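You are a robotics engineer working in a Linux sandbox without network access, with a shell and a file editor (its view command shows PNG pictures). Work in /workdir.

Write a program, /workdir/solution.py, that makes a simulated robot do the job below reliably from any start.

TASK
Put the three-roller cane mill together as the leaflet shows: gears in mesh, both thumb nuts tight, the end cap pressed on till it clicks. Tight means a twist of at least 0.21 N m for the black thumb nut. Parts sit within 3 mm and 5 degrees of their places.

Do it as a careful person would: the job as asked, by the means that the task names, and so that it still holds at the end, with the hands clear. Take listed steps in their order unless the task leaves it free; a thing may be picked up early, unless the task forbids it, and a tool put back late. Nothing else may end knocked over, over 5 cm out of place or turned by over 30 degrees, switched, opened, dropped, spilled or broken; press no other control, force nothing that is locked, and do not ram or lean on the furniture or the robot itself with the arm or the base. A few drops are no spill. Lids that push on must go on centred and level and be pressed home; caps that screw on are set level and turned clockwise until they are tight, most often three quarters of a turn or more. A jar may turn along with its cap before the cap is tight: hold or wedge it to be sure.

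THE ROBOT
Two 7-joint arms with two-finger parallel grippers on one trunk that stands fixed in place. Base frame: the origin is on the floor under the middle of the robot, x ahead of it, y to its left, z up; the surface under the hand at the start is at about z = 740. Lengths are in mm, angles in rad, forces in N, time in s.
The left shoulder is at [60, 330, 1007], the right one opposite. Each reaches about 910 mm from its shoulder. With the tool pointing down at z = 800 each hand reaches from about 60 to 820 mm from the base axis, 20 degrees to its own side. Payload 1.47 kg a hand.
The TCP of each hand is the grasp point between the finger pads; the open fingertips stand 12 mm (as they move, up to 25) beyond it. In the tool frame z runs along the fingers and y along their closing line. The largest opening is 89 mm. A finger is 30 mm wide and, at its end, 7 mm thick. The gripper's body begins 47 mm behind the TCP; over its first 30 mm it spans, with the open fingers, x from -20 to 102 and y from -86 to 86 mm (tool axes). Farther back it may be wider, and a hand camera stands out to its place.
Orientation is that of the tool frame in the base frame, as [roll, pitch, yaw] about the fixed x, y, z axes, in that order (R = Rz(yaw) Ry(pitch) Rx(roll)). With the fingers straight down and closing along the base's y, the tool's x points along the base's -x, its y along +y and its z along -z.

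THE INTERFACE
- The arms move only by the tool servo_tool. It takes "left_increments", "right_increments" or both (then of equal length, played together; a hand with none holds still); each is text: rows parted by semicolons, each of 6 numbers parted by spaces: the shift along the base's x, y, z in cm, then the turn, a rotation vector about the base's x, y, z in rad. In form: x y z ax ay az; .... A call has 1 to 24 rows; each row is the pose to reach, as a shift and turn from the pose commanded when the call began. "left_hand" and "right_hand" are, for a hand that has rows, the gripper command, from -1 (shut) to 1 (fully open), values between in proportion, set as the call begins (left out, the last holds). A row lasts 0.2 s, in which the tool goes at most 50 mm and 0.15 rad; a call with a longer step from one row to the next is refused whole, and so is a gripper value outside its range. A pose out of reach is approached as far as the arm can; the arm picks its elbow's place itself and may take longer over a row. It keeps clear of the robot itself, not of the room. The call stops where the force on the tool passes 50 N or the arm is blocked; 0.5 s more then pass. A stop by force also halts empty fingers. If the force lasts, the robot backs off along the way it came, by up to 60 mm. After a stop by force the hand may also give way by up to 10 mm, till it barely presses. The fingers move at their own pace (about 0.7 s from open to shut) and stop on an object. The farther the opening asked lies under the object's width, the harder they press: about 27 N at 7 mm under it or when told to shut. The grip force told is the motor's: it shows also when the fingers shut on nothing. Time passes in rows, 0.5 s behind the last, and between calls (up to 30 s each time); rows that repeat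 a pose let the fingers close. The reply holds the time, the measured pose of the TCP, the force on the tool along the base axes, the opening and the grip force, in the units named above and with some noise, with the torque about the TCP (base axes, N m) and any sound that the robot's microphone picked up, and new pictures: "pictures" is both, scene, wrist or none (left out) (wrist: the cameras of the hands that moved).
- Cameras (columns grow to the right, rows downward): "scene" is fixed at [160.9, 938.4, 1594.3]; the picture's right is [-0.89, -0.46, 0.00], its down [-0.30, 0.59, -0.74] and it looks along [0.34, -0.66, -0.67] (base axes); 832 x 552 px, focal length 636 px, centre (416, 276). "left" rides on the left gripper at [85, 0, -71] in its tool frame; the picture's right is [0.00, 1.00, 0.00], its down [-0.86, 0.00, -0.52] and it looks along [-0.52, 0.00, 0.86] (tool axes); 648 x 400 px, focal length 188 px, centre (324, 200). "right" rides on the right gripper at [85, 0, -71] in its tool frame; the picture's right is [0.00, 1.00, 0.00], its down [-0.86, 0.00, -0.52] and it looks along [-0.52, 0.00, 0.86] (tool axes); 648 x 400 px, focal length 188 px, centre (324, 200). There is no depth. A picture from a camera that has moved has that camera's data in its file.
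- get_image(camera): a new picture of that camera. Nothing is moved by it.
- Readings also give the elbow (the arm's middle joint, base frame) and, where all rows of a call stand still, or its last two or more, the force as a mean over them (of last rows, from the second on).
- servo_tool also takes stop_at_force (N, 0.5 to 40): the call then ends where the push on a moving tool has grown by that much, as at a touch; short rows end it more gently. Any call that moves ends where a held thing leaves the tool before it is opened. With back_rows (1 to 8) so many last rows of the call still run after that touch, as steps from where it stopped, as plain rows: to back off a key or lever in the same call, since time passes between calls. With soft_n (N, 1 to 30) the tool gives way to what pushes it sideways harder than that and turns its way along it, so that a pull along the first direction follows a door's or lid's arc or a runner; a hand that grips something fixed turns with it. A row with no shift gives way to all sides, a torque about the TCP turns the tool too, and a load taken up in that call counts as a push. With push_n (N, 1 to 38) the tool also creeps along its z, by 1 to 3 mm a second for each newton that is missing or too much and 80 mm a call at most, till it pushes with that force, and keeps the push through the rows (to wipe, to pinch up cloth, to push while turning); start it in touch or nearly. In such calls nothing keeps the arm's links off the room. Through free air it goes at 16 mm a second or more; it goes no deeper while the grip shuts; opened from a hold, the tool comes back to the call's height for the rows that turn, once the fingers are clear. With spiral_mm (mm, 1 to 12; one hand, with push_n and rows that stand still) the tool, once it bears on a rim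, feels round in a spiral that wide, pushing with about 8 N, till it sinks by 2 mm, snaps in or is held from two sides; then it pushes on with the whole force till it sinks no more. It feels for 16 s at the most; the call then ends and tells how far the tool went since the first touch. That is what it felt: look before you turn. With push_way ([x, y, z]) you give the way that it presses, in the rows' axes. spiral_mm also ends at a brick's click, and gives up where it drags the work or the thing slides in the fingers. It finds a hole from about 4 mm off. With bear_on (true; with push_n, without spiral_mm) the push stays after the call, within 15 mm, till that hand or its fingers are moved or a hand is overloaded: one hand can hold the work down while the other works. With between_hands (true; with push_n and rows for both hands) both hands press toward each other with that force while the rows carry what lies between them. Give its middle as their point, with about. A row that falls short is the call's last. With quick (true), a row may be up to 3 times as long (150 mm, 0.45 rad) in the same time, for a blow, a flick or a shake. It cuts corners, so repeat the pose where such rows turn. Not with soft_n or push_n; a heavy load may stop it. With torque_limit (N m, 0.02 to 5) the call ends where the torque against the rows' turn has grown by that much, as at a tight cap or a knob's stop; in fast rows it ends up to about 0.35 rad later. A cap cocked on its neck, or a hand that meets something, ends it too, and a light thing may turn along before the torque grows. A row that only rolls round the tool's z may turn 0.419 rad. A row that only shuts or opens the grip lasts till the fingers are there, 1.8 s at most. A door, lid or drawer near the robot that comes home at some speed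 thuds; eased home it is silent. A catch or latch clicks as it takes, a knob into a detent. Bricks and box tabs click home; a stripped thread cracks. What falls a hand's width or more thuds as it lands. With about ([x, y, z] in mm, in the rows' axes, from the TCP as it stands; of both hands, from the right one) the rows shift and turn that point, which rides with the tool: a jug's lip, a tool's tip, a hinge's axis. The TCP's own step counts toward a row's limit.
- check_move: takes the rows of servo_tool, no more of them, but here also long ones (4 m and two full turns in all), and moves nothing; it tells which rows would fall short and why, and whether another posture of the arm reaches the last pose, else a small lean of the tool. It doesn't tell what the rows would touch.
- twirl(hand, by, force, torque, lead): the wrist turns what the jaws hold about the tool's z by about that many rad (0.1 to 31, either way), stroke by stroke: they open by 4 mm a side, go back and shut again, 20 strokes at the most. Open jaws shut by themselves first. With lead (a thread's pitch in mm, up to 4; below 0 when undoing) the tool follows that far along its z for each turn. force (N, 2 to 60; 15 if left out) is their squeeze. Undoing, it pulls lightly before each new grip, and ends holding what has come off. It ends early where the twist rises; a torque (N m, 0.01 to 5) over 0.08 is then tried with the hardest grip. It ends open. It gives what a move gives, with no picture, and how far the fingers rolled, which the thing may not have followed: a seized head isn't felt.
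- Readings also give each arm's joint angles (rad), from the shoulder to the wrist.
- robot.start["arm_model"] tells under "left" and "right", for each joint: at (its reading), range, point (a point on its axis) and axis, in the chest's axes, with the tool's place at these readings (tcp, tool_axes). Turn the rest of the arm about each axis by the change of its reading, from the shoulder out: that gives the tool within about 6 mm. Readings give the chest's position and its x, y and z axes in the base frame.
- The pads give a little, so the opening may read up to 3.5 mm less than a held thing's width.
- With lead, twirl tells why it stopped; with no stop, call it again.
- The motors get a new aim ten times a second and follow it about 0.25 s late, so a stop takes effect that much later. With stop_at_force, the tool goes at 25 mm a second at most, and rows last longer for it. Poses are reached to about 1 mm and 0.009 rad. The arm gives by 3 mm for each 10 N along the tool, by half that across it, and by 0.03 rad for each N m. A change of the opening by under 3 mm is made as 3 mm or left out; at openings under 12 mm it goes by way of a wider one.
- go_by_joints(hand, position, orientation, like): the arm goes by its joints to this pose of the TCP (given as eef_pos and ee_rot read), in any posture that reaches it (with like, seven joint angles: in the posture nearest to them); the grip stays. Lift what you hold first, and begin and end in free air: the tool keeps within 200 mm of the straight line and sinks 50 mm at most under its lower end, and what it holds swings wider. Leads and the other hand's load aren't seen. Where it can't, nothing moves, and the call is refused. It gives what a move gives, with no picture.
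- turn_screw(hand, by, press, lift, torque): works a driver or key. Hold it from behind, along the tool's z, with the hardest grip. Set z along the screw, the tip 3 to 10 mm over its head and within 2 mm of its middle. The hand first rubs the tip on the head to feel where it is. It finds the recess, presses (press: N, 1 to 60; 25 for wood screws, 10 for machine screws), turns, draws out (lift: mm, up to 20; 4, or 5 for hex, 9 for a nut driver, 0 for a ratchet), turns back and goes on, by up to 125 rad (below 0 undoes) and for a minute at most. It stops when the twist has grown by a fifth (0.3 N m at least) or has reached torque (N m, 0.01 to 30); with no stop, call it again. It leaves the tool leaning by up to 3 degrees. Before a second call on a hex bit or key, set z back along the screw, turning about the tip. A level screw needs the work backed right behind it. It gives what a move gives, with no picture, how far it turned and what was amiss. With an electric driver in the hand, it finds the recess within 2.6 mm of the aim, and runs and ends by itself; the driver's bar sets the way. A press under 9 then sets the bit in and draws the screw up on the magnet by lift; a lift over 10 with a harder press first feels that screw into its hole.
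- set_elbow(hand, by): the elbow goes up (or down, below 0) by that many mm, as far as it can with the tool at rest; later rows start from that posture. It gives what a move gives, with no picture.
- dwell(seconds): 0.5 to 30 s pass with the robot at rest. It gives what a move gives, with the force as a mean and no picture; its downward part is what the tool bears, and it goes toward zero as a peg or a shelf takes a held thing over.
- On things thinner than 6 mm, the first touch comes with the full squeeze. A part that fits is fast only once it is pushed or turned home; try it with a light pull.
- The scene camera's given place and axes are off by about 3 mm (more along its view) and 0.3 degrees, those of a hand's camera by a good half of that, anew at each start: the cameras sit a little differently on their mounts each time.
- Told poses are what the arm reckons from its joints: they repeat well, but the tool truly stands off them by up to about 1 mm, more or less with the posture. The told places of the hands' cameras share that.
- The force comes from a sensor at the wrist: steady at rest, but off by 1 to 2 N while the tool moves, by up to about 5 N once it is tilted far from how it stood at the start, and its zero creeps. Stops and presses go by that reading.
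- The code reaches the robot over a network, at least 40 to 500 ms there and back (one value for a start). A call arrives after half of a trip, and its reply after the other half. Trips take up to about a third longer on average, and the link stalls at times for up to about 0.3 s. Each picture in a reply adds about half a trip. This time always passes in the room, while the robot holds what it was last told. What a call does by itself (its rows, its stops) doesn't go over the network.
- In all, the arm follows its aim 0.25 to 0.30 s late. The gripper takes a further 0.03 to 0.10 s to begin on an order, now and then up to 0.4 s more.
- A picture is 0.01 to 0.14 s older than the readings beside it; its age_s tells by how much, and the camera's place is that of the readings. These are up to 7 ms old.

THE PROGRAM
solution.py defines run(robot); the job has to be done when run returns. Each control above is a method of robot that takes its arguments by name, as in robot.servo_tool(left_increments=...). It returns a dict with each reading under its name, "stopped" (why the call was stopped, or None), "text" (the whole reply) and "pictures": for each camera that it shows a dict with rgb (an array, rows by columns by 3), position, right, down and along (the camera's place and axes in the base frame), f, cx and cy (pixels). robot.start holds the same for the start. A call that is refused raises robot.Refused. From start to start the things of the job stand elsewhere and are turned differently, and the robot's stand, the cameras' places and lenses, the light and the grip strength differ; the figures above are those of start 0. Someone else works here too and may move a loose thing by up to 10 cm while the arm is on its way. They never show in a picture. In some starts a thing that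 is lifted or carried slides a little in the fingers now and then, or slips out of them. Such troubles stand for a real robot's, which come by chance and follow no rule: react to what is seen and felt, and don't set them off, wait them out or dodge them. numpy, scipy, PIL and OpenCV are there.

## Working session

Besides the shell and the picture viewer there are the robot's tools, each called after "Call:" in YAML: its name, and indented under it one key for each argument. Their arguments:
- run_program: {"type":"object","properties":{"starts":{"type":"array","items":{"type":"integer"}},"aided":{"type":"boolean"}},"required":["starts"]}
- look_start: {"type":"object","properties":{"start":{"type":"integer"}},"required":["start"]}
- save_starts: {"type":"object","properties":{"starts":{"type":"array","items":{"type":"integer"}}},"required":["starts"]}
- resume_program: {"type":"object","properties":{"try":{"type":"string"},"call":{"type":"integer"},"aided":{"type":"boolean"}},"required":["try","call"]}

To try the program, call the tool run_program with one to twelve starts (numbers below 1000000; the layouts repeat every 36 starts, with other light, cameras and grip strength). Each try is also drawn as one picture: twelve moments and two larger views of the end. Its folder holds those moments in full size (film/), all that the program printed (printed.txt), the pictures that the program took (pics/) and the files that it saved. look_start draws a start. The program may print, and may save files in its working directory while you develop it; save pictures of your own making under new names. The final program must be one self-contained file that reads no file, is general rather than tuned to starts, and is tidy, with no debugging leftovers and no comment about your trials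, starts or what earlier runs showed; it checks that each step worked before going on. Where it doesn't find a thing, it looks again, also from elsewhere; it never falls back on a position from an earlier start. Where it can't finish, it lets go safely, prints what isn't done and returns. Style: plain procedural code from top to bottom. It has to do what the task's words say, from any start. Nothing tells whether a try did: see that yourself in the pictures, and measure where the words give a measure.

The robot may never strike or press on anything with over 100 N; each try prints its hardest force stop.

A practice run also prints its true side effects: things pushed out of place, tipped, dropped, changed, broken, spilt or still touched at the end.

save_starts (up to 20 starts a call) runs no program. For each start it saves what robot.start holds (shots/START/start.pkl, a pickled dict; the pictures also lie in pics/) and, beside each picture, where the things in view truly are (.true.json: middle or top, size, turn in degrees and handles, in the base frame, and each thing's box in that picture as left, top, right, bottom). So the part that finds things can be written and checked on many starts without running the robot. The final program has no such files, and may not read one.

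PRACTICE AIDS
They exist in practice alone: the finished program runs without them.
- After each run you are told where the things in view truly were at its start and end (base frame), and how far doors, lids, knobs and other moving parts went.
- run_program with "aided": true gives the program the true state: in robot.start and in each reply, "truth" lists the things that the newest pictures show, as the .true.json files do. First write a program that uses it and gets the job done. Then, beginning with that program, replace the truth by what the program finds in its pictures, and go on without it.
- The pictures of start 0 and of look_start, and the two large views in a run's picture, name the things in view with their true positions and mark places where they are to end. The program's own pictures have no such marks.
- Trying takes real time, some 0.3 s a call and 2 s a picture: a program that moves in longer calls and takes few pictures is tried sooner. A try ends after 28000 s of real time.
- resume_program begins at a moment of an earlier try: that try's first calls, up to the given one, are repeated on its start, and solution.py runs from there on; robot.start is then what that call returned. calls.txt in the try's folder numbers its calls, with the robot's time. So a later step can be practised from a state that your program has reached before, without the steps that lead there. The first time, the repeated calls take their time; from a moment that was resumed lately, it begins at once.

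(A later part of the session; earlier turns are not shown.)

```bash
cd /workdir; cat build.sh; wc -l src/*.py; cat src/00_head.py src/05_dev.py src/10_geom.py src/15_shapes.py
```

```text
#!/bin/bash
# build.sh          -> dev solution.py ; build.sh final -> solution.py without dev lines
cd /workdir
if [ "$1" = final ]; then cat $(ls src/*.py | grep -v dev) | grep -v '#DEV$' > solution.py
else cat src/*.py $2 > solution.py; fi
python -c "import ast;ast.parse(open('solution.py').read())" && wc -l solution.py
   18 src/00_head.py
   35 src/05_dev.py
  157 src/10_geom.py
   84 src/15_shapes.py
  144 src/20_vision.py
   61 src/30_hand.py
  163 src/40_find.py
  182 src/50_move.py
  129 src/60_plan.py
   79 src/70_look.py
  152 src/80_job.py
 1204 total
"""Puts the three-roller cane mill together as its leaflet shows.

The parts are found by fitting their shapes to the wrist cameras' pictures. Each is then picked up,
measured in the fingers, set into its seat by feel and looked at again. Lengths are in mm.
"""
import cv2
import numpy as np
from numpy.linalg import inv, norm
from scipy.spatial.transform import Rotation

HANDS = ('left', 'right')
TABLE = 740.0
FULL_OPENING = 88.8
UP = np.array([0.0, 0.0, 1.0])

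NOW = {}      # the robot and its latest reading
ARMS = {}     # per hand: its model, its camera's mount and what it holds
THINGS = []   # what is known to be on the table: kind, pose, and for a fitted part its seat on the bed


import time as _time
_LOG = []
def _fmt(a):
    if isinstance(a, np.ndarray):
        if a.shape == (4, 4):
            return '<%.1f %.1f %.1f|%.1f %.1f %.1f>' % (*a[:3, 3], *np.degrees(Rotation.from_matrix(a[:3, :3]).as_euler('xyz')))
        return str(np.round(a, 2).tolist())
    if isinstance(a, (float, np.floating)): return '%.2f' % a
    return str(a).replace('np.float64', '').replace('np.float32', '')
def note(*a):
    line = '%6.1f #%d ' % (NOW.get('reading', {}).get('clock', 0), NOW.get('calls', 0)) + ' '.join(_fmt(x) for x in a)
    if 'robot' in NOW:
        with open('log.txt', 'a') as f: f.write(line + '\n')
    _LOG.append(line)

import pickle as _pickle, re as _re
def extra_text():
    t = NOW['reading']['text']
    return ' | '.join(l for l in t.split('\n') if l and not _re.match(r'(clock|left|right|chest|stopped)', l))[:400]
def dev_view(view, hand):
    with open('views.pkl', 'ab') as f:
        _pickle.dump(dict(name=view['name'], hand=hand, opening=gap(hand), held=ARMS[hand]['held'], things=THINGS,
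                          mount=ARMS[hand]['mount'], error=ARMS[hand]['mount error']), f)
def dev_draw(tag, view, items, zoom=3, pad=25):
    P = np.vstack([project(view, outline(s, p, view)[0]) for s, p in items] + [np.zeros((0, 2))])
    if not len(P): return
    lo = np.maximum(P.min(0) - pad, 0).astype(int); hi = np.minimum(P.max(0) + pad, view['size']).astype(int)
    im = (255 * (np.clip(view['image'][lo[1]:hi[1], lo[0]:hi[0]], 0, 255) / 255) ** .75).astype(np.uint8)
    z = min(zoom, 740 / im.shape[1], 500 / im.shape[0]); im = cv2.resize(im, None, fx=z, fy=z, interpolation=cv2.INTER_CUBIC)
    for p in P:
        q = np.maximum(np.round((p - lo + .5) * z - .5).astype(int), 0); im[q[1]:q[1] + 1 + (z > 2.5), q[0]:q[0] + 1 + (z > 2.5)] = (0, 255, 255)
    cv2.putText(im, view['name'][:3] + ' ' + tag, (2, 12), 0, .45, (255, 255, 255))
    cv2.imwrite('fit_%s_%s.jpg' % (view['name'], tag.replace(' ', '_')), im[..., ::-1], [1, 92])


# ---------------------------------------------------------------- frames

def rot(vector):
    return cv2.Rodrigues(np.array(vector, float))[0]


def rot_vector(matrix):
    return Rotation.from_matrix(matrix).as_rotvec()


def frame(place=(0, 0, 0), turn=(0, 0, 0)):
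    """A 4x4 pose from a place and a rotation vector or matrix."""
    pose = np.eye(4)
    pose[:3, :3] = turn if np.ndim(turn) == 2 else rot(turn)
    pose[:3, 3] = place
    return pose


def upright(x, y, z, yaw=0.0):
    return frame((x, y, z), (0, 0, yaw))


def apply(pose, points):
    return np.asarray(points, float) @ pose[:3, :3].T + pose[:3, 3]


def shifted(pose, by):
    return frame(pose[:3, 3] + by, pose[:3, :3])


def turned(pose, vector, about):
    """The pose turned by a rotation vector about a point."""
    return frame(about) @ frame(turn=vector) @ frame(-np.asarray(about, float)) @ pose


def yaw_of(pose):
    return np.arctan2(pose[1, 0], pose[0, 0])


def lean_of(pose):
    return np.arccos(np.clip(pose[2, 2], -1, 1))


def wrap(angle, period=2 * np.pi):
    return (angle + period / 2) % period - period / 2


def heading(angle):
    return np.array([np.cos(angle), np.sin(angle), 0.0])


# ---------------------------------------------------------------- solids

def cylinder(radius, z0, z1, stuff=None, x=0.0, edged=True):
    return dict(round=True, stuff=stuff, edged=edged, mid=np.array([x, 0, (z0 + z1) / 2]),
                half=np.array([radius, radius, (z1 - z0) / 2]))


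def box(x0, x1, y0, y1, z0, z1, stuff=None, edged=True):
    low, high = np.array([x0, y0, z0], float), np.array([x1, y1, z1], float)
    return dict(round=False, stuff=stuff, edged=edged, mid=(low + high) / 2, half=np.abs(high - low) / 2)


def ring(radius, z, x=0.0, y=0.0):
    a = np.linspace(0, 2 * np.pi, 37)
    return np.c_[x + radius * np.cos(a), y + radius * np.sin(a), np.full(37, z)]


def oblong(half_x, half_y, z, x=0.0, y=0.0):
    corners = np.array([[1, 1], [-1, 1], [-1, -1], [1, -1], [1, 1]]) * [half_x, half_y]
    return np.c_[corners + [x, y], np.full(5, z)]


def solid_lines(solid, eye):
    """The lines along which a solid shows edges to an eye."""
    (x, y, z), (a, b, c) = solid['mid'], solid['half']
    if solid['round']:
        lines = [ring(a, z - c, x, y), ring(a, z + c, x, y)]
        spread = np.arccos(min(1.0, a / max(np.hypot(eye[0] - x, eye[1] - y), 1e-6)))
        toward = np.arctan2(eye[1] - y, eye[0] - x)
        feet = [[x, y, z - c] + a * heading(toward + s * spread) for s in (-1, 1) if spread]
    else:
        lines = [oblong(a, b, z - c, x, y), oblong(a, b, z + c, x, y)]
        feet = lines[0][:4]
    return lines + [np.array([foot, foot + [0, 0, 2 * c]]) for foot in feet]


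def along_lines(lines, spacing):
    """Evenly spread points on polylines, and the lines' directions there."""
    points, ways = [], []
    for line in lines:
        steps = np.diff(line, axis=0)
        lengths = norm(steps, axis=1)
        ends = np.cumsum(lengths)
        count = max(1, int(round(ends[-1] / spacing)))
        at = (np.arange(count) + 0.5) * ends[-1] / count
        k = np.searchsorted(ends, at)
        ways.append(steps[k] / lengths[k, None])
        points.append(line[k + 1] - ways[-1] * (ends[k] - at)[:, None])
    return np.vstack(points), np.vstack(ways)


def entry(solid, eye, rays, grow=0.0):
    """The t at which each line eye + t * ray enters the solid; inf where it misses."""
    start, half = eye - solid['mid'], solid['half'] + grow
    with np.errstate(all='ignore'):
        a, b = (-half - start) / rays, (half - start) / rays
        near, far = np.maximum.reduce(list(np.minimum(a, b).T)), np.minimum.reduce(list(np.maximum(a, b).T))
        if solid['round']:
            aa, bb = (rays[:, :2] ** 2).sum(1), rays[:, :2] @ start[:2]
            root = np.sqrt(bb * bb - aa * (start[:2] @ start[:2] - half[0] ** 2))
            near, far = np.maximum(near, (-bb - root) / aa), np.minimum(far, (root - bb) / aa)
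        return np.where((near < far) & (far > 0), near, np.inf)


def hidden(points, eye, bodies, grow):
    """Which points are hidden from the eye by bodies, each given as (shape, pose)."""
    result, rays = np.zeros(len(points), bool), points - eye
    squares = (rays * rays).sum(1)
    for shape, pose in bodies:
        middle = apply(pose, shape['middle']) - eye
        part = np.clip(rays @ middle / squares, 0, 1)
        near = np.flatnonzero(part * (part * squares - 2 * rays @ middle) + middle @ middle < (shape['radius'] + 3) ** 2)
        if len(near):
            start, turned_rays = (eye - pose[:3, 3]) @ pose[:3, :3], rays[near] @ pose[:3, :3]
            for solid in shape['solids']:
                result[near] |= entry(solid, start, turned_rays, grow) < 1
    return result


def distance(solids, pose, points):
    """Signed distance from each point to the nearest of the solids."""
    local = apply(inv(pose), points)
    best = np.full(local.shape[:-1], np.inf)
    for solid in solids:
        d = np.abs(local - solid['mid'])
        if solid['round']:
            d = np.stack([np.hypot(d[..., 0], d[..., 1]), d[..., 2]], -1) - solid['half'][1:]
        else:
            d = d - solid['half']
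        best = np.minimum(best, norm(np.maximum(d, 0), axis=-1) + np.minimum(d.max(-1), 0))
    return best


def cloud(solids, spacing):
    """Points all over the solids' surfaces."""
    points = []
    for solid in solids:
        half = solid['half']
        grid = np.stack(np.meshgrid(*[np.linspace(-h, h, int(2 * h / spacing) + 2) for h in half]), -1).reshape(-1, 3)
        grid = grid[(np.abs(grid) > half - 1e-6).any(1)]
        if solid['round']:
            grid[:, :2] *= (np.abs(grid[:, :2]).max(1) / (norm(grid[:, :2], axis=1) + 1e-9))[:, None]
        points.append(grid + solid['mid'])
    return np.vstack(points)


# ---------------------------------------------------------------- the parts

def make_shape(solids, lines=(), bulk=(), rests=(), **facts):
    """A part on its foot: solids and edge lines as they are seen, and further bulk to keep clear of.

    It is looked for by the colour of its first solid, standing or in one of its other rests.
    period is the turn about z after which the part is the same again (0 if it is round).
    """
    points = cloud(list(solids) + list(bulk), 3.0)
    low, high = points.min(0), points.max(0)
    marks = [(s['stuff'], cloud([dict(s, half=s['half'] * 0.8)], s['half'].max() / 3)) for s in solids if s['stuff']]
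    return dict(dict(period=0.0, hole=0.0), solids=solids, lines=list(lines), cloud=points, marks=marks, top=high[2],
                middle=(low + high) / 2, radius=norm(high - low) / 2, rests=[np.eye(4), *rests], **facts)


def lying(radius):
    return frame((0, 0, radius), (0, np.pi / 2, 0))


def roller_shape(stuff, square_top, *pin):
    return make_shape([cylinder(22.8, 14, 76, stuff), cylinder(8, 0, 14), cylinder(8, 76, 100),
                       cylinder(6.3, 100, square_top, 'steel', edged=False), *pin], rests=[lying(22.8)])


def gear_shape():
    flank = np.array([[18.9, 5.1, 12], [19.6, 1.7, 12], [24, 1.3, 12], [26.2, 0.4, 12]])
    tooth = np.vstack([flank * [1, -1, 1], flank[::-1]])
    teeth = np.vstack([tooth[1:] @ rot(UP * k * np.pi / 6).T for k in range(12)])
    return make_shape([cylinder(19.5, 0, 12, 'yellow', edged=False)], [teeth, oblong(6.9, 6.9, 12)],
                      [cylinder(27.3, 0, 12)], period=np.pi / 2)


def leaflet_shape():
    """The leaflet leans on its prop, and is known by the red view from above in its corner."""
    sheet = make_shape([box(21, 70, -194, -57, -1, 0, 'red'), box(0, 300, -210.5, 210.5, -1, 0, 'steel')], period=2 * np.pi)
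    return dict(sheet, rests=[frame((0, 0, 3), (0, -np.pi / 3, 0))])


SHAFTS, STUDS = (0, -48, 48), (-118, 118)
SHAPES = {
    'bed': make_shape([box(-140, 140, -50, 50, 0, 12, 'red')]
                      + [cylinder(15, 12, 26, 'yellow', x, edged=False) for x in SHAFTS]
                      + [cylinder(4, 18, 116, x=x) for x in STUDS],
                      [ring(15, 26, x) for x in SHAFTS], [box(-86, 86, -43, 43, 12, 24)], period=np.pi),
    'plate': make_shape([box(-135, 135, -20, 20, 0, 14, 'red')],
                        [ring(12.2, 14, x) for x in SHAFTS] + [ring(4.6, 14, x) for x in STUDS], period=np.pi),
    'leaflet': leaflet_shape(),
    'rack': make_shape([box(-110, 110, -30, 30, 0, 18, 'wood')], [ring(8.3, 18, x) for x in (-80, 0, 80)], period=np.pi),
    'dark roller': roller_shape('dark', 131, cylinder(3.7, 131, 140, edged=False)),
    'pale roller': roller_shape('wood', 119),
    'block': make_shape([box(-22, 22, -20, 20, 0, 10, 'wood')], period=np.pi),
    'crank': make_shape([box(12, 112, -8, 8, 10, 16, 'black'), cylinder(15, 0, 16, 'black'),
                         cylinder(10.5, 16, 62, 'wood', 120, edged=False)], [oblong(6.9, 6.9, 16), ring(8.5, 62, 120)],
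                        rests=[frame((0, 0, 1.3), (0, 0.087, 0))], period=2 * np.pi),
    'gear': gear_shape(),
    'bush': make_shape([cylinder(15.8, 12, 22, 'yellow'), cylinder(11.7, 0, 12)], [ring(8.3, 22)]),
    'nut': make_shape([cylinder(15.7, 4, 15, 'black'), cylinder(11, 0, 4, edged=False)], [ring(4.15, 15)]),
    'cap': make_shape([cylinder(11, 0, 15, 'green')]),
    'pillar': make_shape([cylinder(11.9, 72, 74, 'steel', edged=False), cylinder(12, 0, 74)], [ring(5.8, 74)], hole=0.4),
}
LEAST_LIKENESS = {'bed': 0.45, 'plate': 0.55, 'leaflet': 0.4, 'rack': 0.45, 'dark roller': 0.35, 'pale roller': 0.35,
                  'block': 0.3, 'crank': 0.42, 'gear': 0.26, 'bush': 0.5, 'nut': 0.5, 'cap': 0.5, 'pillar': 0.38}
COUNTS = {'pale roller': 2, 'gear': 3, 'bush': 3, 'nut': 2, 'pillar': 2}

# Mean and spread of each stuff's lightness, redness and yellowness, as logs against the table top's.
COLOURS = {
    'table': ((-0.05, 0.0, 0.0), (0.3, 0.035, 0.04)),
    'red': ((-0.8, 0.62, -0.03), (0.5, 0.2, 0.12)),
    'yellow': ((-0.5, 0.17, 0.8), (0.55, 0.08, 0.27)),
    'wood': ((-0.15, 0.17, 0.22), (0.3, 0.07, 0.08)),
    'dark': ((-0.95, 0.13, 0.1), (0.3, 0.06, 0.1)),
    'black': ((-1.15, -0.06, -0.14), (0.35, 0.06, 0.08)),
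    'steel': ((-0.15, -0.04, -0.13), (0.35, 0.04, 0.06)),
    'green': ((-0.6, -0.6, 0.25), (0.5, 0.25, 0.2)),
}

# The leaflet's steps: each part's kind, and where along the bed it goes.
STEPS = [('dark roller', 0), ('pale roller', -48), ('pale roller', 48), *(('pillar', x) for x in STUDS), ('plate', 0),
         *(('bush', x) for x in SHAFTS), *(('nut', x) for x in STUDS), *(('gear', x) for x in SHAFTS),
         ('crank', 0), ('cap', 0)]
SEAT_HEIGHTS = {'dark roller': 12, 'pale roller': 12, 'pillar': 18, 'plate': 92, 'bush': 94, 'nut': 106,
                'gear': 116, 'crank': 128, 'cap': 144}
```

```bash
cd /workdir; cat src/20_vision.py src/30_hand.py src/40_find.py
```

```text
# ---------------------------------------------------------------- fitting shapes to pictures

def make_view(picture, hand=None, opening=None):
    """A picture with its camera's pose, corrected by what calibration found."""
    axes = np.c_[picture['right'], picture['down'], picture['along']]
    pose = frame(picture['position'], Rotation.from_matrix(axes).as_matrix())
    view = dict(f=picture['f'], centre=np.array([picture['cx'], picture['cy']]) - 0.5, hand=[],
                image=cv2.GaussianBlur(np.asarray(picture['rgb'], np.float32), (0, 0), 0.6))
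    view['size'] = np.array(view['image'].shape[1::-1])
    if hand:
        view['tool'] = pose @ inv(ARMS[hand]['mount'])
        view['hand'] = [(hand_screen(opening), view['tool'])]
        pose = pose @ ARMS[hand]['mount error']
    view.update(pose=pose, back=inv(pose), eye=pose[:3, 3])
    return view


def project(view, points):
    local = apply(view['back'], points)
    return local[..., :2] / np.maximum(local[..., 2:], 1.0) * view['f'] + view['centre']


def in_picture(view, pixels, margin=4):
    return ((pixels > margin) & (pixels < view['size'] - 1 - margin)).all(-1)


def sample(image, pixels):
    """Values of an image at an array of pixel places."""
    flat = pixels.reshape(-1, 2).astype(np.float32)
    padded = np.zeros((len(flat) // 512 + 1, 512, 2), np.float32)
    padded.reshape(-1, 2)[:len(flat)] = flat
    values = cv2.remap(image, padded, None, cv2.INTER_LINEAR, borderMode=cv2.BORDER_REPLICATE)
    return values.reshape(-1, *image.shape[2:])[:len(flat)].reshape(pixels.shape[:-1] + image.shape[2:])


def edge_field(view):
    """Per pixel, how clear an edge is (0 to 1), as a vector at twice the edge normal's angle."""
    if 'edges' not in view:
        image = np.log(view['image'] + 25)
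        gx, gy = (cv2.Sobel(image, cv2.CV_32F, *d, scale=1 / 8) for d in ((1, 0), (0, 1)))
        field = np.dstack([(gx * gx - gy * gy).sum(2), (2 * gx * gy).sum(2)])
        power = norm(field, axis=2, keepdims=True) + 1e-9
        view['edges'] = (field / power * np.sqrt(power) / (np.sqrt(power) + 0.06)).astype(np.float32)
    return view['edges']


def outline(shape, pose, view, others=(), spacing=1.5):
    """The points of a shape's edges that the view should show, and the edges' directions."""
    eye = apply(inv(pose), view['eye'])
    lines = shape['lines'] + [line for solid in shape['solids'] if solid['edged']
                              for line in solid_lines(solid, eye)]
    points, ways = along_lines(lines, spacing * max(60.0, norm(eye - shape['middle'])) / view['f'])
    points, ways = apply(pose, points), ways @ pose[:3, :3].T
    keep = in_picture(view, project(view, points)) & (apply(view['back'], points)[:, 2] > 15)
    points, ways = points[keep], ways[keep]
    keep = ~hidden(points, view['eye'], [(shape, pose)], -0.25)
    points, ways = points[keep], ways[keep]
    keep = ~hidden(points, view['eye'], list(others) + view['hand'], 0.8)
    return points[keep], ways[keep]


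def normals(view, points, ways):
    step = project(view, points + 0.1 * ways) - project(view, points)
    return step[..., ::-1] * [1, -1] / (norm(step, axis=-1, keepdims=True) + 1e-9)


def edge_scores(shape, pose, views, poses, others=(), spacing=2.5):
    """How well the shape's edges, taken as seen at pose, lie on the pictures' edges at each of poses."""
    moves = np.array(poses) @ inv(pose)
    total, count = np.zeros(len(moves)), 0
    for view in views:
        points, ways = outline(shape, pose, view, others, spacing)
        count += len(points)
        for k in range(0, len(moves) if len(points) else 0, 400):
            turns = moves[k:k + 400, :3, :3].transpose(0, 2, 1)
            moved = points @ turns + moves[k:k + 400, None, :3, 3]
            n = normals(view, moved, ways @ turns)
            field = sample(edge_field(view), project(view, moved))
            agree = field[..., 0] * (n[..., 0] ** 2 - n[..., 1] ** 2) + field[..., 1] * 2 * n[..., 0] * n[..., 1]
            total[k:k + 400] += (agree * np.abs(agree) / (norm(field, axis=-1) + 1e-6)).sum(1)
    return total / max(count, 12)


def steps(reach, step):
    return np.arange(-int(reach / step + 1e-6), int(reach / step + 1e-6) + 1) * step


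def search(shape, pose, views, shifts, turns=((0, 0, 0),), others=(), about=None):
    """The best of all shifts and turns of a pose, by edge score."""
    about = apply(pose, shape['middle']) if about is None else about
    poses = np.repeat([turned(pose, turn, about) for turn in turns], len(shifts), axis=0)
    poses[:, :3, 3] += np.tile(shifts, (len(turns), 1))
    scores = edge_scores(shape, pose, views, poses, others)
    return poses[scores.argmax()], scores.max()


def shift_grid(xs, ys, zs=(0.0,), axes=np.eye(3)):
    return np.stack(np.meshgrid(xs, ys, zs), -1).reshape(-1, 3) @ axes.T


def edge_offsets(view, pixels, normal, reach):
    """How far along each normal the picture's edge lies, and a weight for that."""
    offsets = np.arange(-reach - 1, reach + 1.01, 0.5)
    profile = sample(view['image'], pixels[:, None] + offsets[:, None] * normal[:, None])
    slope = norm(profile[:, 2:] - profile[:, :-2], axis=2)
    peaks = (slope[:, 1:-1] >= slope[:, 2:]) & (slope[:, 1:-1] >= slope[:, :-2])
    best = np.argmax(peaks * slope[:, 1:-1] * np.exp(-0.5 * (offsets[2:-2] / reach) ** 2), 1) + 1
    before, top, after = (slope[np.arange(len(best)), best + k] for k in (-1, 0, 1))
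    found = offsets[best + 1] + 0.25 * (before - after) / np.minimum(before - 2 * top + after, -1e-6)
    contrast = top / (profile.mean((1, 2)) + 25)
    weight = np.clip((contrast - 0.04) / 0.12, 0, 1) * np.clip(1 - (found / (reach + 0.3)) ** 2, 0, 1) ** 2
    return np.clip(found, -reach, reach), weight * peaks.any(1)


def refine(shape, pose, views, spread, others=(), axes=np.eye(3), prior=None, reaches=(2.5, 2, 1.5, 1.5, 1, 1)):
    """Moves a pose till the shape's edges lie on the pictures' edges.

    spread tells how far it may be from the prior pose: shifts along and turns about the axes.
    Returns the pose and the share of the edges that were found.
    """
    prior = pose if prior is None else prior
    stiffness = 1 / (np.array(spread, float) + 1e-5) ** 2
    share = 0.0
    for reach in reaches:
        middle = apply(pose, shape['middle'])
        gap = np.r_[(apply(prior, shape['middle']) - middle) @ axes, rot_vector(prior[:3, :3] @ pose[:3, :3].T) @ axes]
        matrix, vector, weights = np.diag(stiffness), stiffness * gap, [np.zeros(1)]
        for view in views:
            points, ways = outline(shape, pose, view, others)
            if len(points) < 4:
                continue
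            pixels, normal = project(view, points), normals(view, points, ways)
            found, weight = edge_offsets(view, pixels, normal, reach)
            motions = [0.01 * a for a in axes.T] + [0.01 * np.cross(a, points - middle) / 100 for a in axes.T]
            rows = np.stack([((project(view, points + m) - pixels) * normal).sum(1) for m in motions], 1)
            rows *= [100, 100, 100, 1e4, 1e4, 1e4]
            matrix, vector = matrix + rows.T @ (rows * weight[:, None]), vector + rows.T @ (weight * found)
            weights.append(weight)
        step = np.linalg.solve(matrix, vector)
        pose = shifted(turned(pose, axes @ step[3:], middle), axes @ step[:3])
        share = np.concatenate(weights).mean()
    return pose, share


# ---------------------------------------------------------------- the hands

def finger_reach(opening):
    """How far the fingertips stand beyond the TCP; they swing on 55 mm links."""
    return 55 * np.sqrt(1 - ((opening / 2 - 8.93) / 55) ** 2) - 31.85


def hand_screen(opening):
    """The solids of a hand that hide things from its own camera, in the tool frame."""
    tip, solids = finger_reach(opening), [box(-24, 24, -50, 50, -150, -47)]
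    for s in (1, -1):
        y = s * opening / 2
        solids += [box(-14.5, 15, y, y + s * 7.6, tip - 38, tip),
                   box(-12, 12, y, y + s * 12, tip - 45, tip - 14),
                   box(-18, 18, y + s * 4, y + s * 33, tip - 90, tip - 34)]
    return dict(solids=solids, middle=np.array([0, 0, -50]), radius=120)


def finger_edges(opening):
    tip, lines = finger_reach(opening), []
    for s in (1, -1):
        y = s * (opening / 2 + 0.08)
        lines += [[[11, y, tip], [-11, y, tip]], [[-14.34, y, tip - 4], [-14.34, y, tip - 30]],
                  [[15, y + s, tip], [15, y + s * 5.5, tip]],
                  [[15, y + s * 7.55, tip - 4], [15, y + s * 7.55, tip - 13]]]
    return dict(solids=[], lines=[np.array(line) for line in lines], middle=np.zeros(3), radius=0)


def calibrate(hand, reading):
    """Finds from the open fingers in its picture how far a hand's camera stands off its told place."""
    told = make_view(reading['pictures'][hand])
    tool, axes = tool_pose(reading, hand), told['pose'][:3, :3]
    shape = finger_edges(reading[hand + '_opening'])
    pose, _ = search(shape, tool, [told], shift_grid(steps(6, 0.75), steps(6, 0.75), steps(15, 1.5), axes))
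    pose, share = refine(shape, pose, [told], [3, 3, 6, 0, 0, 0], axes=axes)
    ARMS[hand]['mount'] = inv(tool) @ told['pose']
    ARMS[hand]['mount error'] = frame((tool[:3, 3] - pose[:3, 3]) @ axes)
    return share > 0.55


def tool_pose(reading, hand):
    return frame(reading[hand + '_eef_pos'], Rotation.from_euler('xyz', reading[hand + '_ee_rot']).as_matrix())


def hand_cloud(opening):
    """Points all over a hand, in the tool frame."""
    tip, fingers, links = finger_reach(opening) + 1, [], []
    for s in (1, -1):
        y = s * opening / 2
        fingers += [box(-15, 15, y, y + s * 8, tip - 14, tip)]
        links += [box(-15, 15, y, y + s * 13, tip - 45, tip - 13), box(-18, 18, y, y + s * 42, tip - 70, tip - 33)]
    body = [box(-24, 24, -66, 66, -77, -44), box(20, 85, -8, 8, -125, -75), box(65, 110, -18, 18, -115, -54)]
    wrist = [box(-40, 40, -66, 66, -150, -77), cylinder(52, -300, -150)]
    return np.vstack([cloud(fingers, 4.5), cloud(links + body, 9), cloud(wrist, 16)])


def hand_turn(yaw, tilt=0.0):
    """The fingers point down, or by tilt toward yaw; the camera is on the side of yaw."""
    return rot(UP * yaw) @ rot((0, -tilt, 0)) @ np.diag([1.0, -1, -1])


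# ---------------------------------------------------------------- finding things

PLAN_STEP = 3.0
PLAN = np.stack(np.meshgrid(np.arange(205, 960, PLAN_STEP), np.arange(-450, 900, PLAN_STEP), [TABLE], indexing='ij'), -1)[:, :, 0]


def bodies(*but):
    return [(SHAPES[t['kind']], t['pose']) for t in THINGS if not any(t is b for b in but)]


def seen(view, points, others):
    """Which of the points the view shows."""
    result = in_picture(view, project(view, points)) & (apply(view['back'], points)[:, 2] > 15)
    result[result] = ~hidden(points[result], view['eye'], view['hand'] + others, 1.5)
    return result


def stuff_maps(view):
    """For each stuff, how likely it is at each pixel."""
    if 'stuffs' not in view:
        image = np.log(view['image'] + 6)
        spots = shift_grid(np.arange(300, 800, 12), np.arange(-300, 750, 12), [TABLE])
        spots = spots[seen(view, spots, bodies())]
        spots = spots[np.argsort(norm(spots - view['eye'], axis=1))[:1200]]
        r, g, b = np.moveaxis(image - np.median(sample(image, project(view, spots)), 0), 2, 0)
        colour = np.dstack([(r + g + b) / 3, r - g, g - b])
        odds = {stuff: (1 + (((colour - np.float32(mean)) / np.float32(spread)) ** 2).sum(2) / 6) ** -5
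                for stuff, (mean, spread) in COLOURS.items()}
        total = sum(odds.values()) + 1e-4
        view['stuffs'] = {stuff: odds[stuff] / total for stuff in odds}
    return view['stuffs']


def plan_of(views, stuff, height):
    """A plan of the table that tells where the views agree on a stuff at a height."""
    total, weights = 0.0, 0.02
    for view in views:
        if 'worth' not in view:
            pixels = np.stack(np.meshgrid(*[np.arange(1.5, n, 4) for n in view['size']]), -1)
            rays = np.dstack([(pixels - view['centre']) / view['f'], np.ones(pixels.shape[:2])]) @ view['pose'][:3, :3].T
            free = ~hidden(view['eye'] + 300 * rays.reshape(-1, 3), view['eye'], view['hand'], 3)
            worth = free.reshape(rays.shape[:2]) * np.maximum(0, -rays[..., 2] / norm(rays, axis=2)) ** 3
            view['worth'] = cv2.resize(worth.astype(np.float32), tuple(view['size']))
        lens = np.array([[view['f'], 0, view['centre'][0]], [0, view['f'], view['centre'][1]], [0, 0, 1]])
        cells = np.array([[0, PLAN_STEP, PLAN[0, 0, 0]], [PLAN_STEP, 0, PLAN[0, 0, 1]], [0, 0, TABLE + height], [0, 0, 1]])
        both = cv2.warpPerspective(np.dstack([stuff_maps(view)[stuff] * view['worth'], view['worth']]),
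                                   lens @ view['back'][:3] @ cells, PLAN.shape[1::-1],
                                   flags=cv2.INTER_LINEAR | cv2.WARP_INVERSE_MAP)
        total, weights = total + both[..., 0], weights + both[..., 1]
    return total / weights


def height_map(*but):
    """How high things stand on the plan, in cells of half its step."""
    heights = np.zeros(2 * np.array(PLAN.shape[:2]), np.float32)
    for thing in THINGS:
        if not any(thing is other for other in but):
            points = apply(thing['pose'], SHAPES[thing['kind']]['cloud'])
            np.maximum.at(heights, cells_of(points), points[:, 2] - TABLE)
    return cv2.morphologyEx(heights, cv2.MORPH_CLOSE, np.ones((3, 3), np.uint8))


def cells_of(points):
    return tuple(np.clip(np.rint((points[..., k] - PLAN[0, 0, k]) * (2 / PLAN_STEP)).astype(int), 0, 2 * PLAN.shape[k] - 1)
                 for k in (0, 1))


def guesses(shape, rest, views):
    """Rough poses in which a shape, in one of its rests, covers patches of its own colour."""
    stuff = shape['marks'][0][0]
    patches = [apply(rest, cloud([solid], 4.0)) for solid in shape['solids'] if solid['stuff'] == stuff]
    centre = patches[0].mean(0) * [1, 1, 0]
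    heights = {round(h / 4) * 4 for h in np.percentile(patches[0][:, 2], (35, 80))}
    free = height_map()[::2, ::2] == 0
    plan = np.mean([plan_of(views, stuff, height) for height in heights], 0) * free
    period = shape['period'] if rest[2, 2] > 0.9 else 2 * np.pi
    yaws = np.arange(0, period - 0.01, np.pi / 12) if period > 2 else [0.0]
    half = int(norm((np.vstack(patches) - centre)[:, :2], axis=1).max() / PLAN_STEP) + 7
    plan, fits = np.pad(plan, half), []
    for yaw in yaws:
        inside, hole = np.zeros((2, 2 * half + 1, 2 * half + 1), np.float32)
        for patch in patches:
            cells = ((patch - centre) @ rot(UP * yaw).T)[:, 1::-1] / PLAN_STEP + half
            cv2.fillConvexPoly(inside, cv2.convexHull(np.rint(cells).astype(np.int32)), 1)
        around = cv2.dilate(inside, np.ones((9, 9))) - inside
        hole[half, half] = shape['hole']
        pattern = inside / inside.sum() - 0.5 * around / around.sum() - hole
        fits.append(cv2.matchTemplate(plan, pattern, cv2.TM_CCORR))
    fit = np.max(fits, 0) * free
    poses, first = [], fit.max()
    for _ in range(6 if half < 20 else 3):
        peak = np.unravel_index(fit.argmax(), fit.shape)
        if fit[peak] < max(0.06, 0.3 * first):
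            break
        yaw = yaws[np.argmax([f[peak] for f in fits])]
        poses += [frame(PLAN[peak], UP * (yaw + flip)) @ frame(-centre) @ rest
                  for flip in ((0, np.pi) if period > 4 else (0,))]
        fit[norm(PLAN - PLAN[peak], axis=2) < max(25, half * PLAN_STEP * 0.6)] = 0
    return poses


def best_views(shape, pose, views, others, count):
    """Those of the views that show a shape best."""
    marks = apply(pose, shape['marks'][0][1])
    worth = np.array([seen(view, marks, others).mean() / norm(view['eye'] - marks.mean(0)) for view in views])
    return [views[k] for k in np.argsort(-worth)[:count] if worth[k] > 0.3 * worth.max()]


def likeness(shape, pose, views, others):
    """How well colours and edges bear out a shape at a pose: about 0.5 if it is there, 0 if not, None if unseen."""
    chances = []
    for stuff, marks in shape['marks']:
        marks = apply(pose, marks)
        values = [sample(stuff_maps(view)[stuff], project(view, marks[seen(view, marks, others)])) for view in views]
        if sum(map(len, values)) > 0.3 * len(marks):
            chances.append(np.concatenate(values).mean())
        elif not chances:
            return None
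    return np.sqrt(chances[0] * (0.5 + 0.5 * np.mean(chances[1:] or [1])) * max(0, edge_scores(shape, pose, views, [pose], others)[0]))


def settle(shape, pose, views, others, reach=9.0, swing=0.15):
    """Fits a thing that rests on the table, from a pose that is up to reach and swing off."""
    standing = lean_of(pose) < 0.3
    free = shape['period'] > 0 or not standing
    about = apply(pose, shape['marks'][0][1].mean(0))
    step = min(norm(view['eye'] - about) for view in views) / 130
    length = norm(apply(pose, shape['cloud'][::7]) - about, axis=1).max()
    swing = np.pi / 4 if 0 < shape['period'] < 2 else swing
    turns = np.outer(steps(swing * free, 1.5 * step / length), UP)
    pose, _ = search(shape, pose, views, shift_grid(steps(reach, step), steps(reach, step)), turns, others, about)
    along = pose[:3, 0] if standing or pose[2, 0] > 0 else pose[:3, 2]
    axes = rot(UP * np.arctan2(along[1], along[0]))
    tips = len(shape['rests']) > 1 and free
    return refine(shape, pose, views, [5, 5, 1.5 if tips else 0.5, 0, 0.03 * tips, 0.1 * free], others, axes)[0]


def clashes(shape, pose, others):
    points = apply(pose, np.vstack([marks for _, marks in shape['marks']]))
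    return any((distance(other['solids'], at, points) < -0.5).mean() > 0.08 for other, at in others)


def find(kind, views):
    """Adds to THINGS those of a kind that are missing there and that the views show."""
    shape, others, found = SHAPES[kind], bodies(), []
    for rest in shape['rests']:
        for pose in guesses(shape, rest, views):
            chosen = best_views(shape, pose, views, others, 3)
            if chosen and not clashes(shape, pose, others):
                pose = settle(shape, pose, chosen, others)
                found.append((likeness(shape, pose, chosen, others) or 0, pose))
    note('find', kind, [(round(s, 2), p[:3, 3].round().tolist()) for s, p in sorted(found, key=lambda f: -f[0])[:5]])  #DEV
    for score, pose in sorted(found, key=lambda f: -f[0]):
        if score > LEAST_LIKENESS[kind] and lacking(kind) and not clashes(shape, pose, bodies()):
            THINGS.append(dict(kind=kind, pose=pose))
            THINGS[-1]['score'] = score  #DEV


def lacking(kind):
    known = THINGS + [arm['held'] for arm in ARMS.values() if arm.get('held')]
    return COUNTS.get(kind, 1) - sum(thing['kind'] == kind for thing in known)
```

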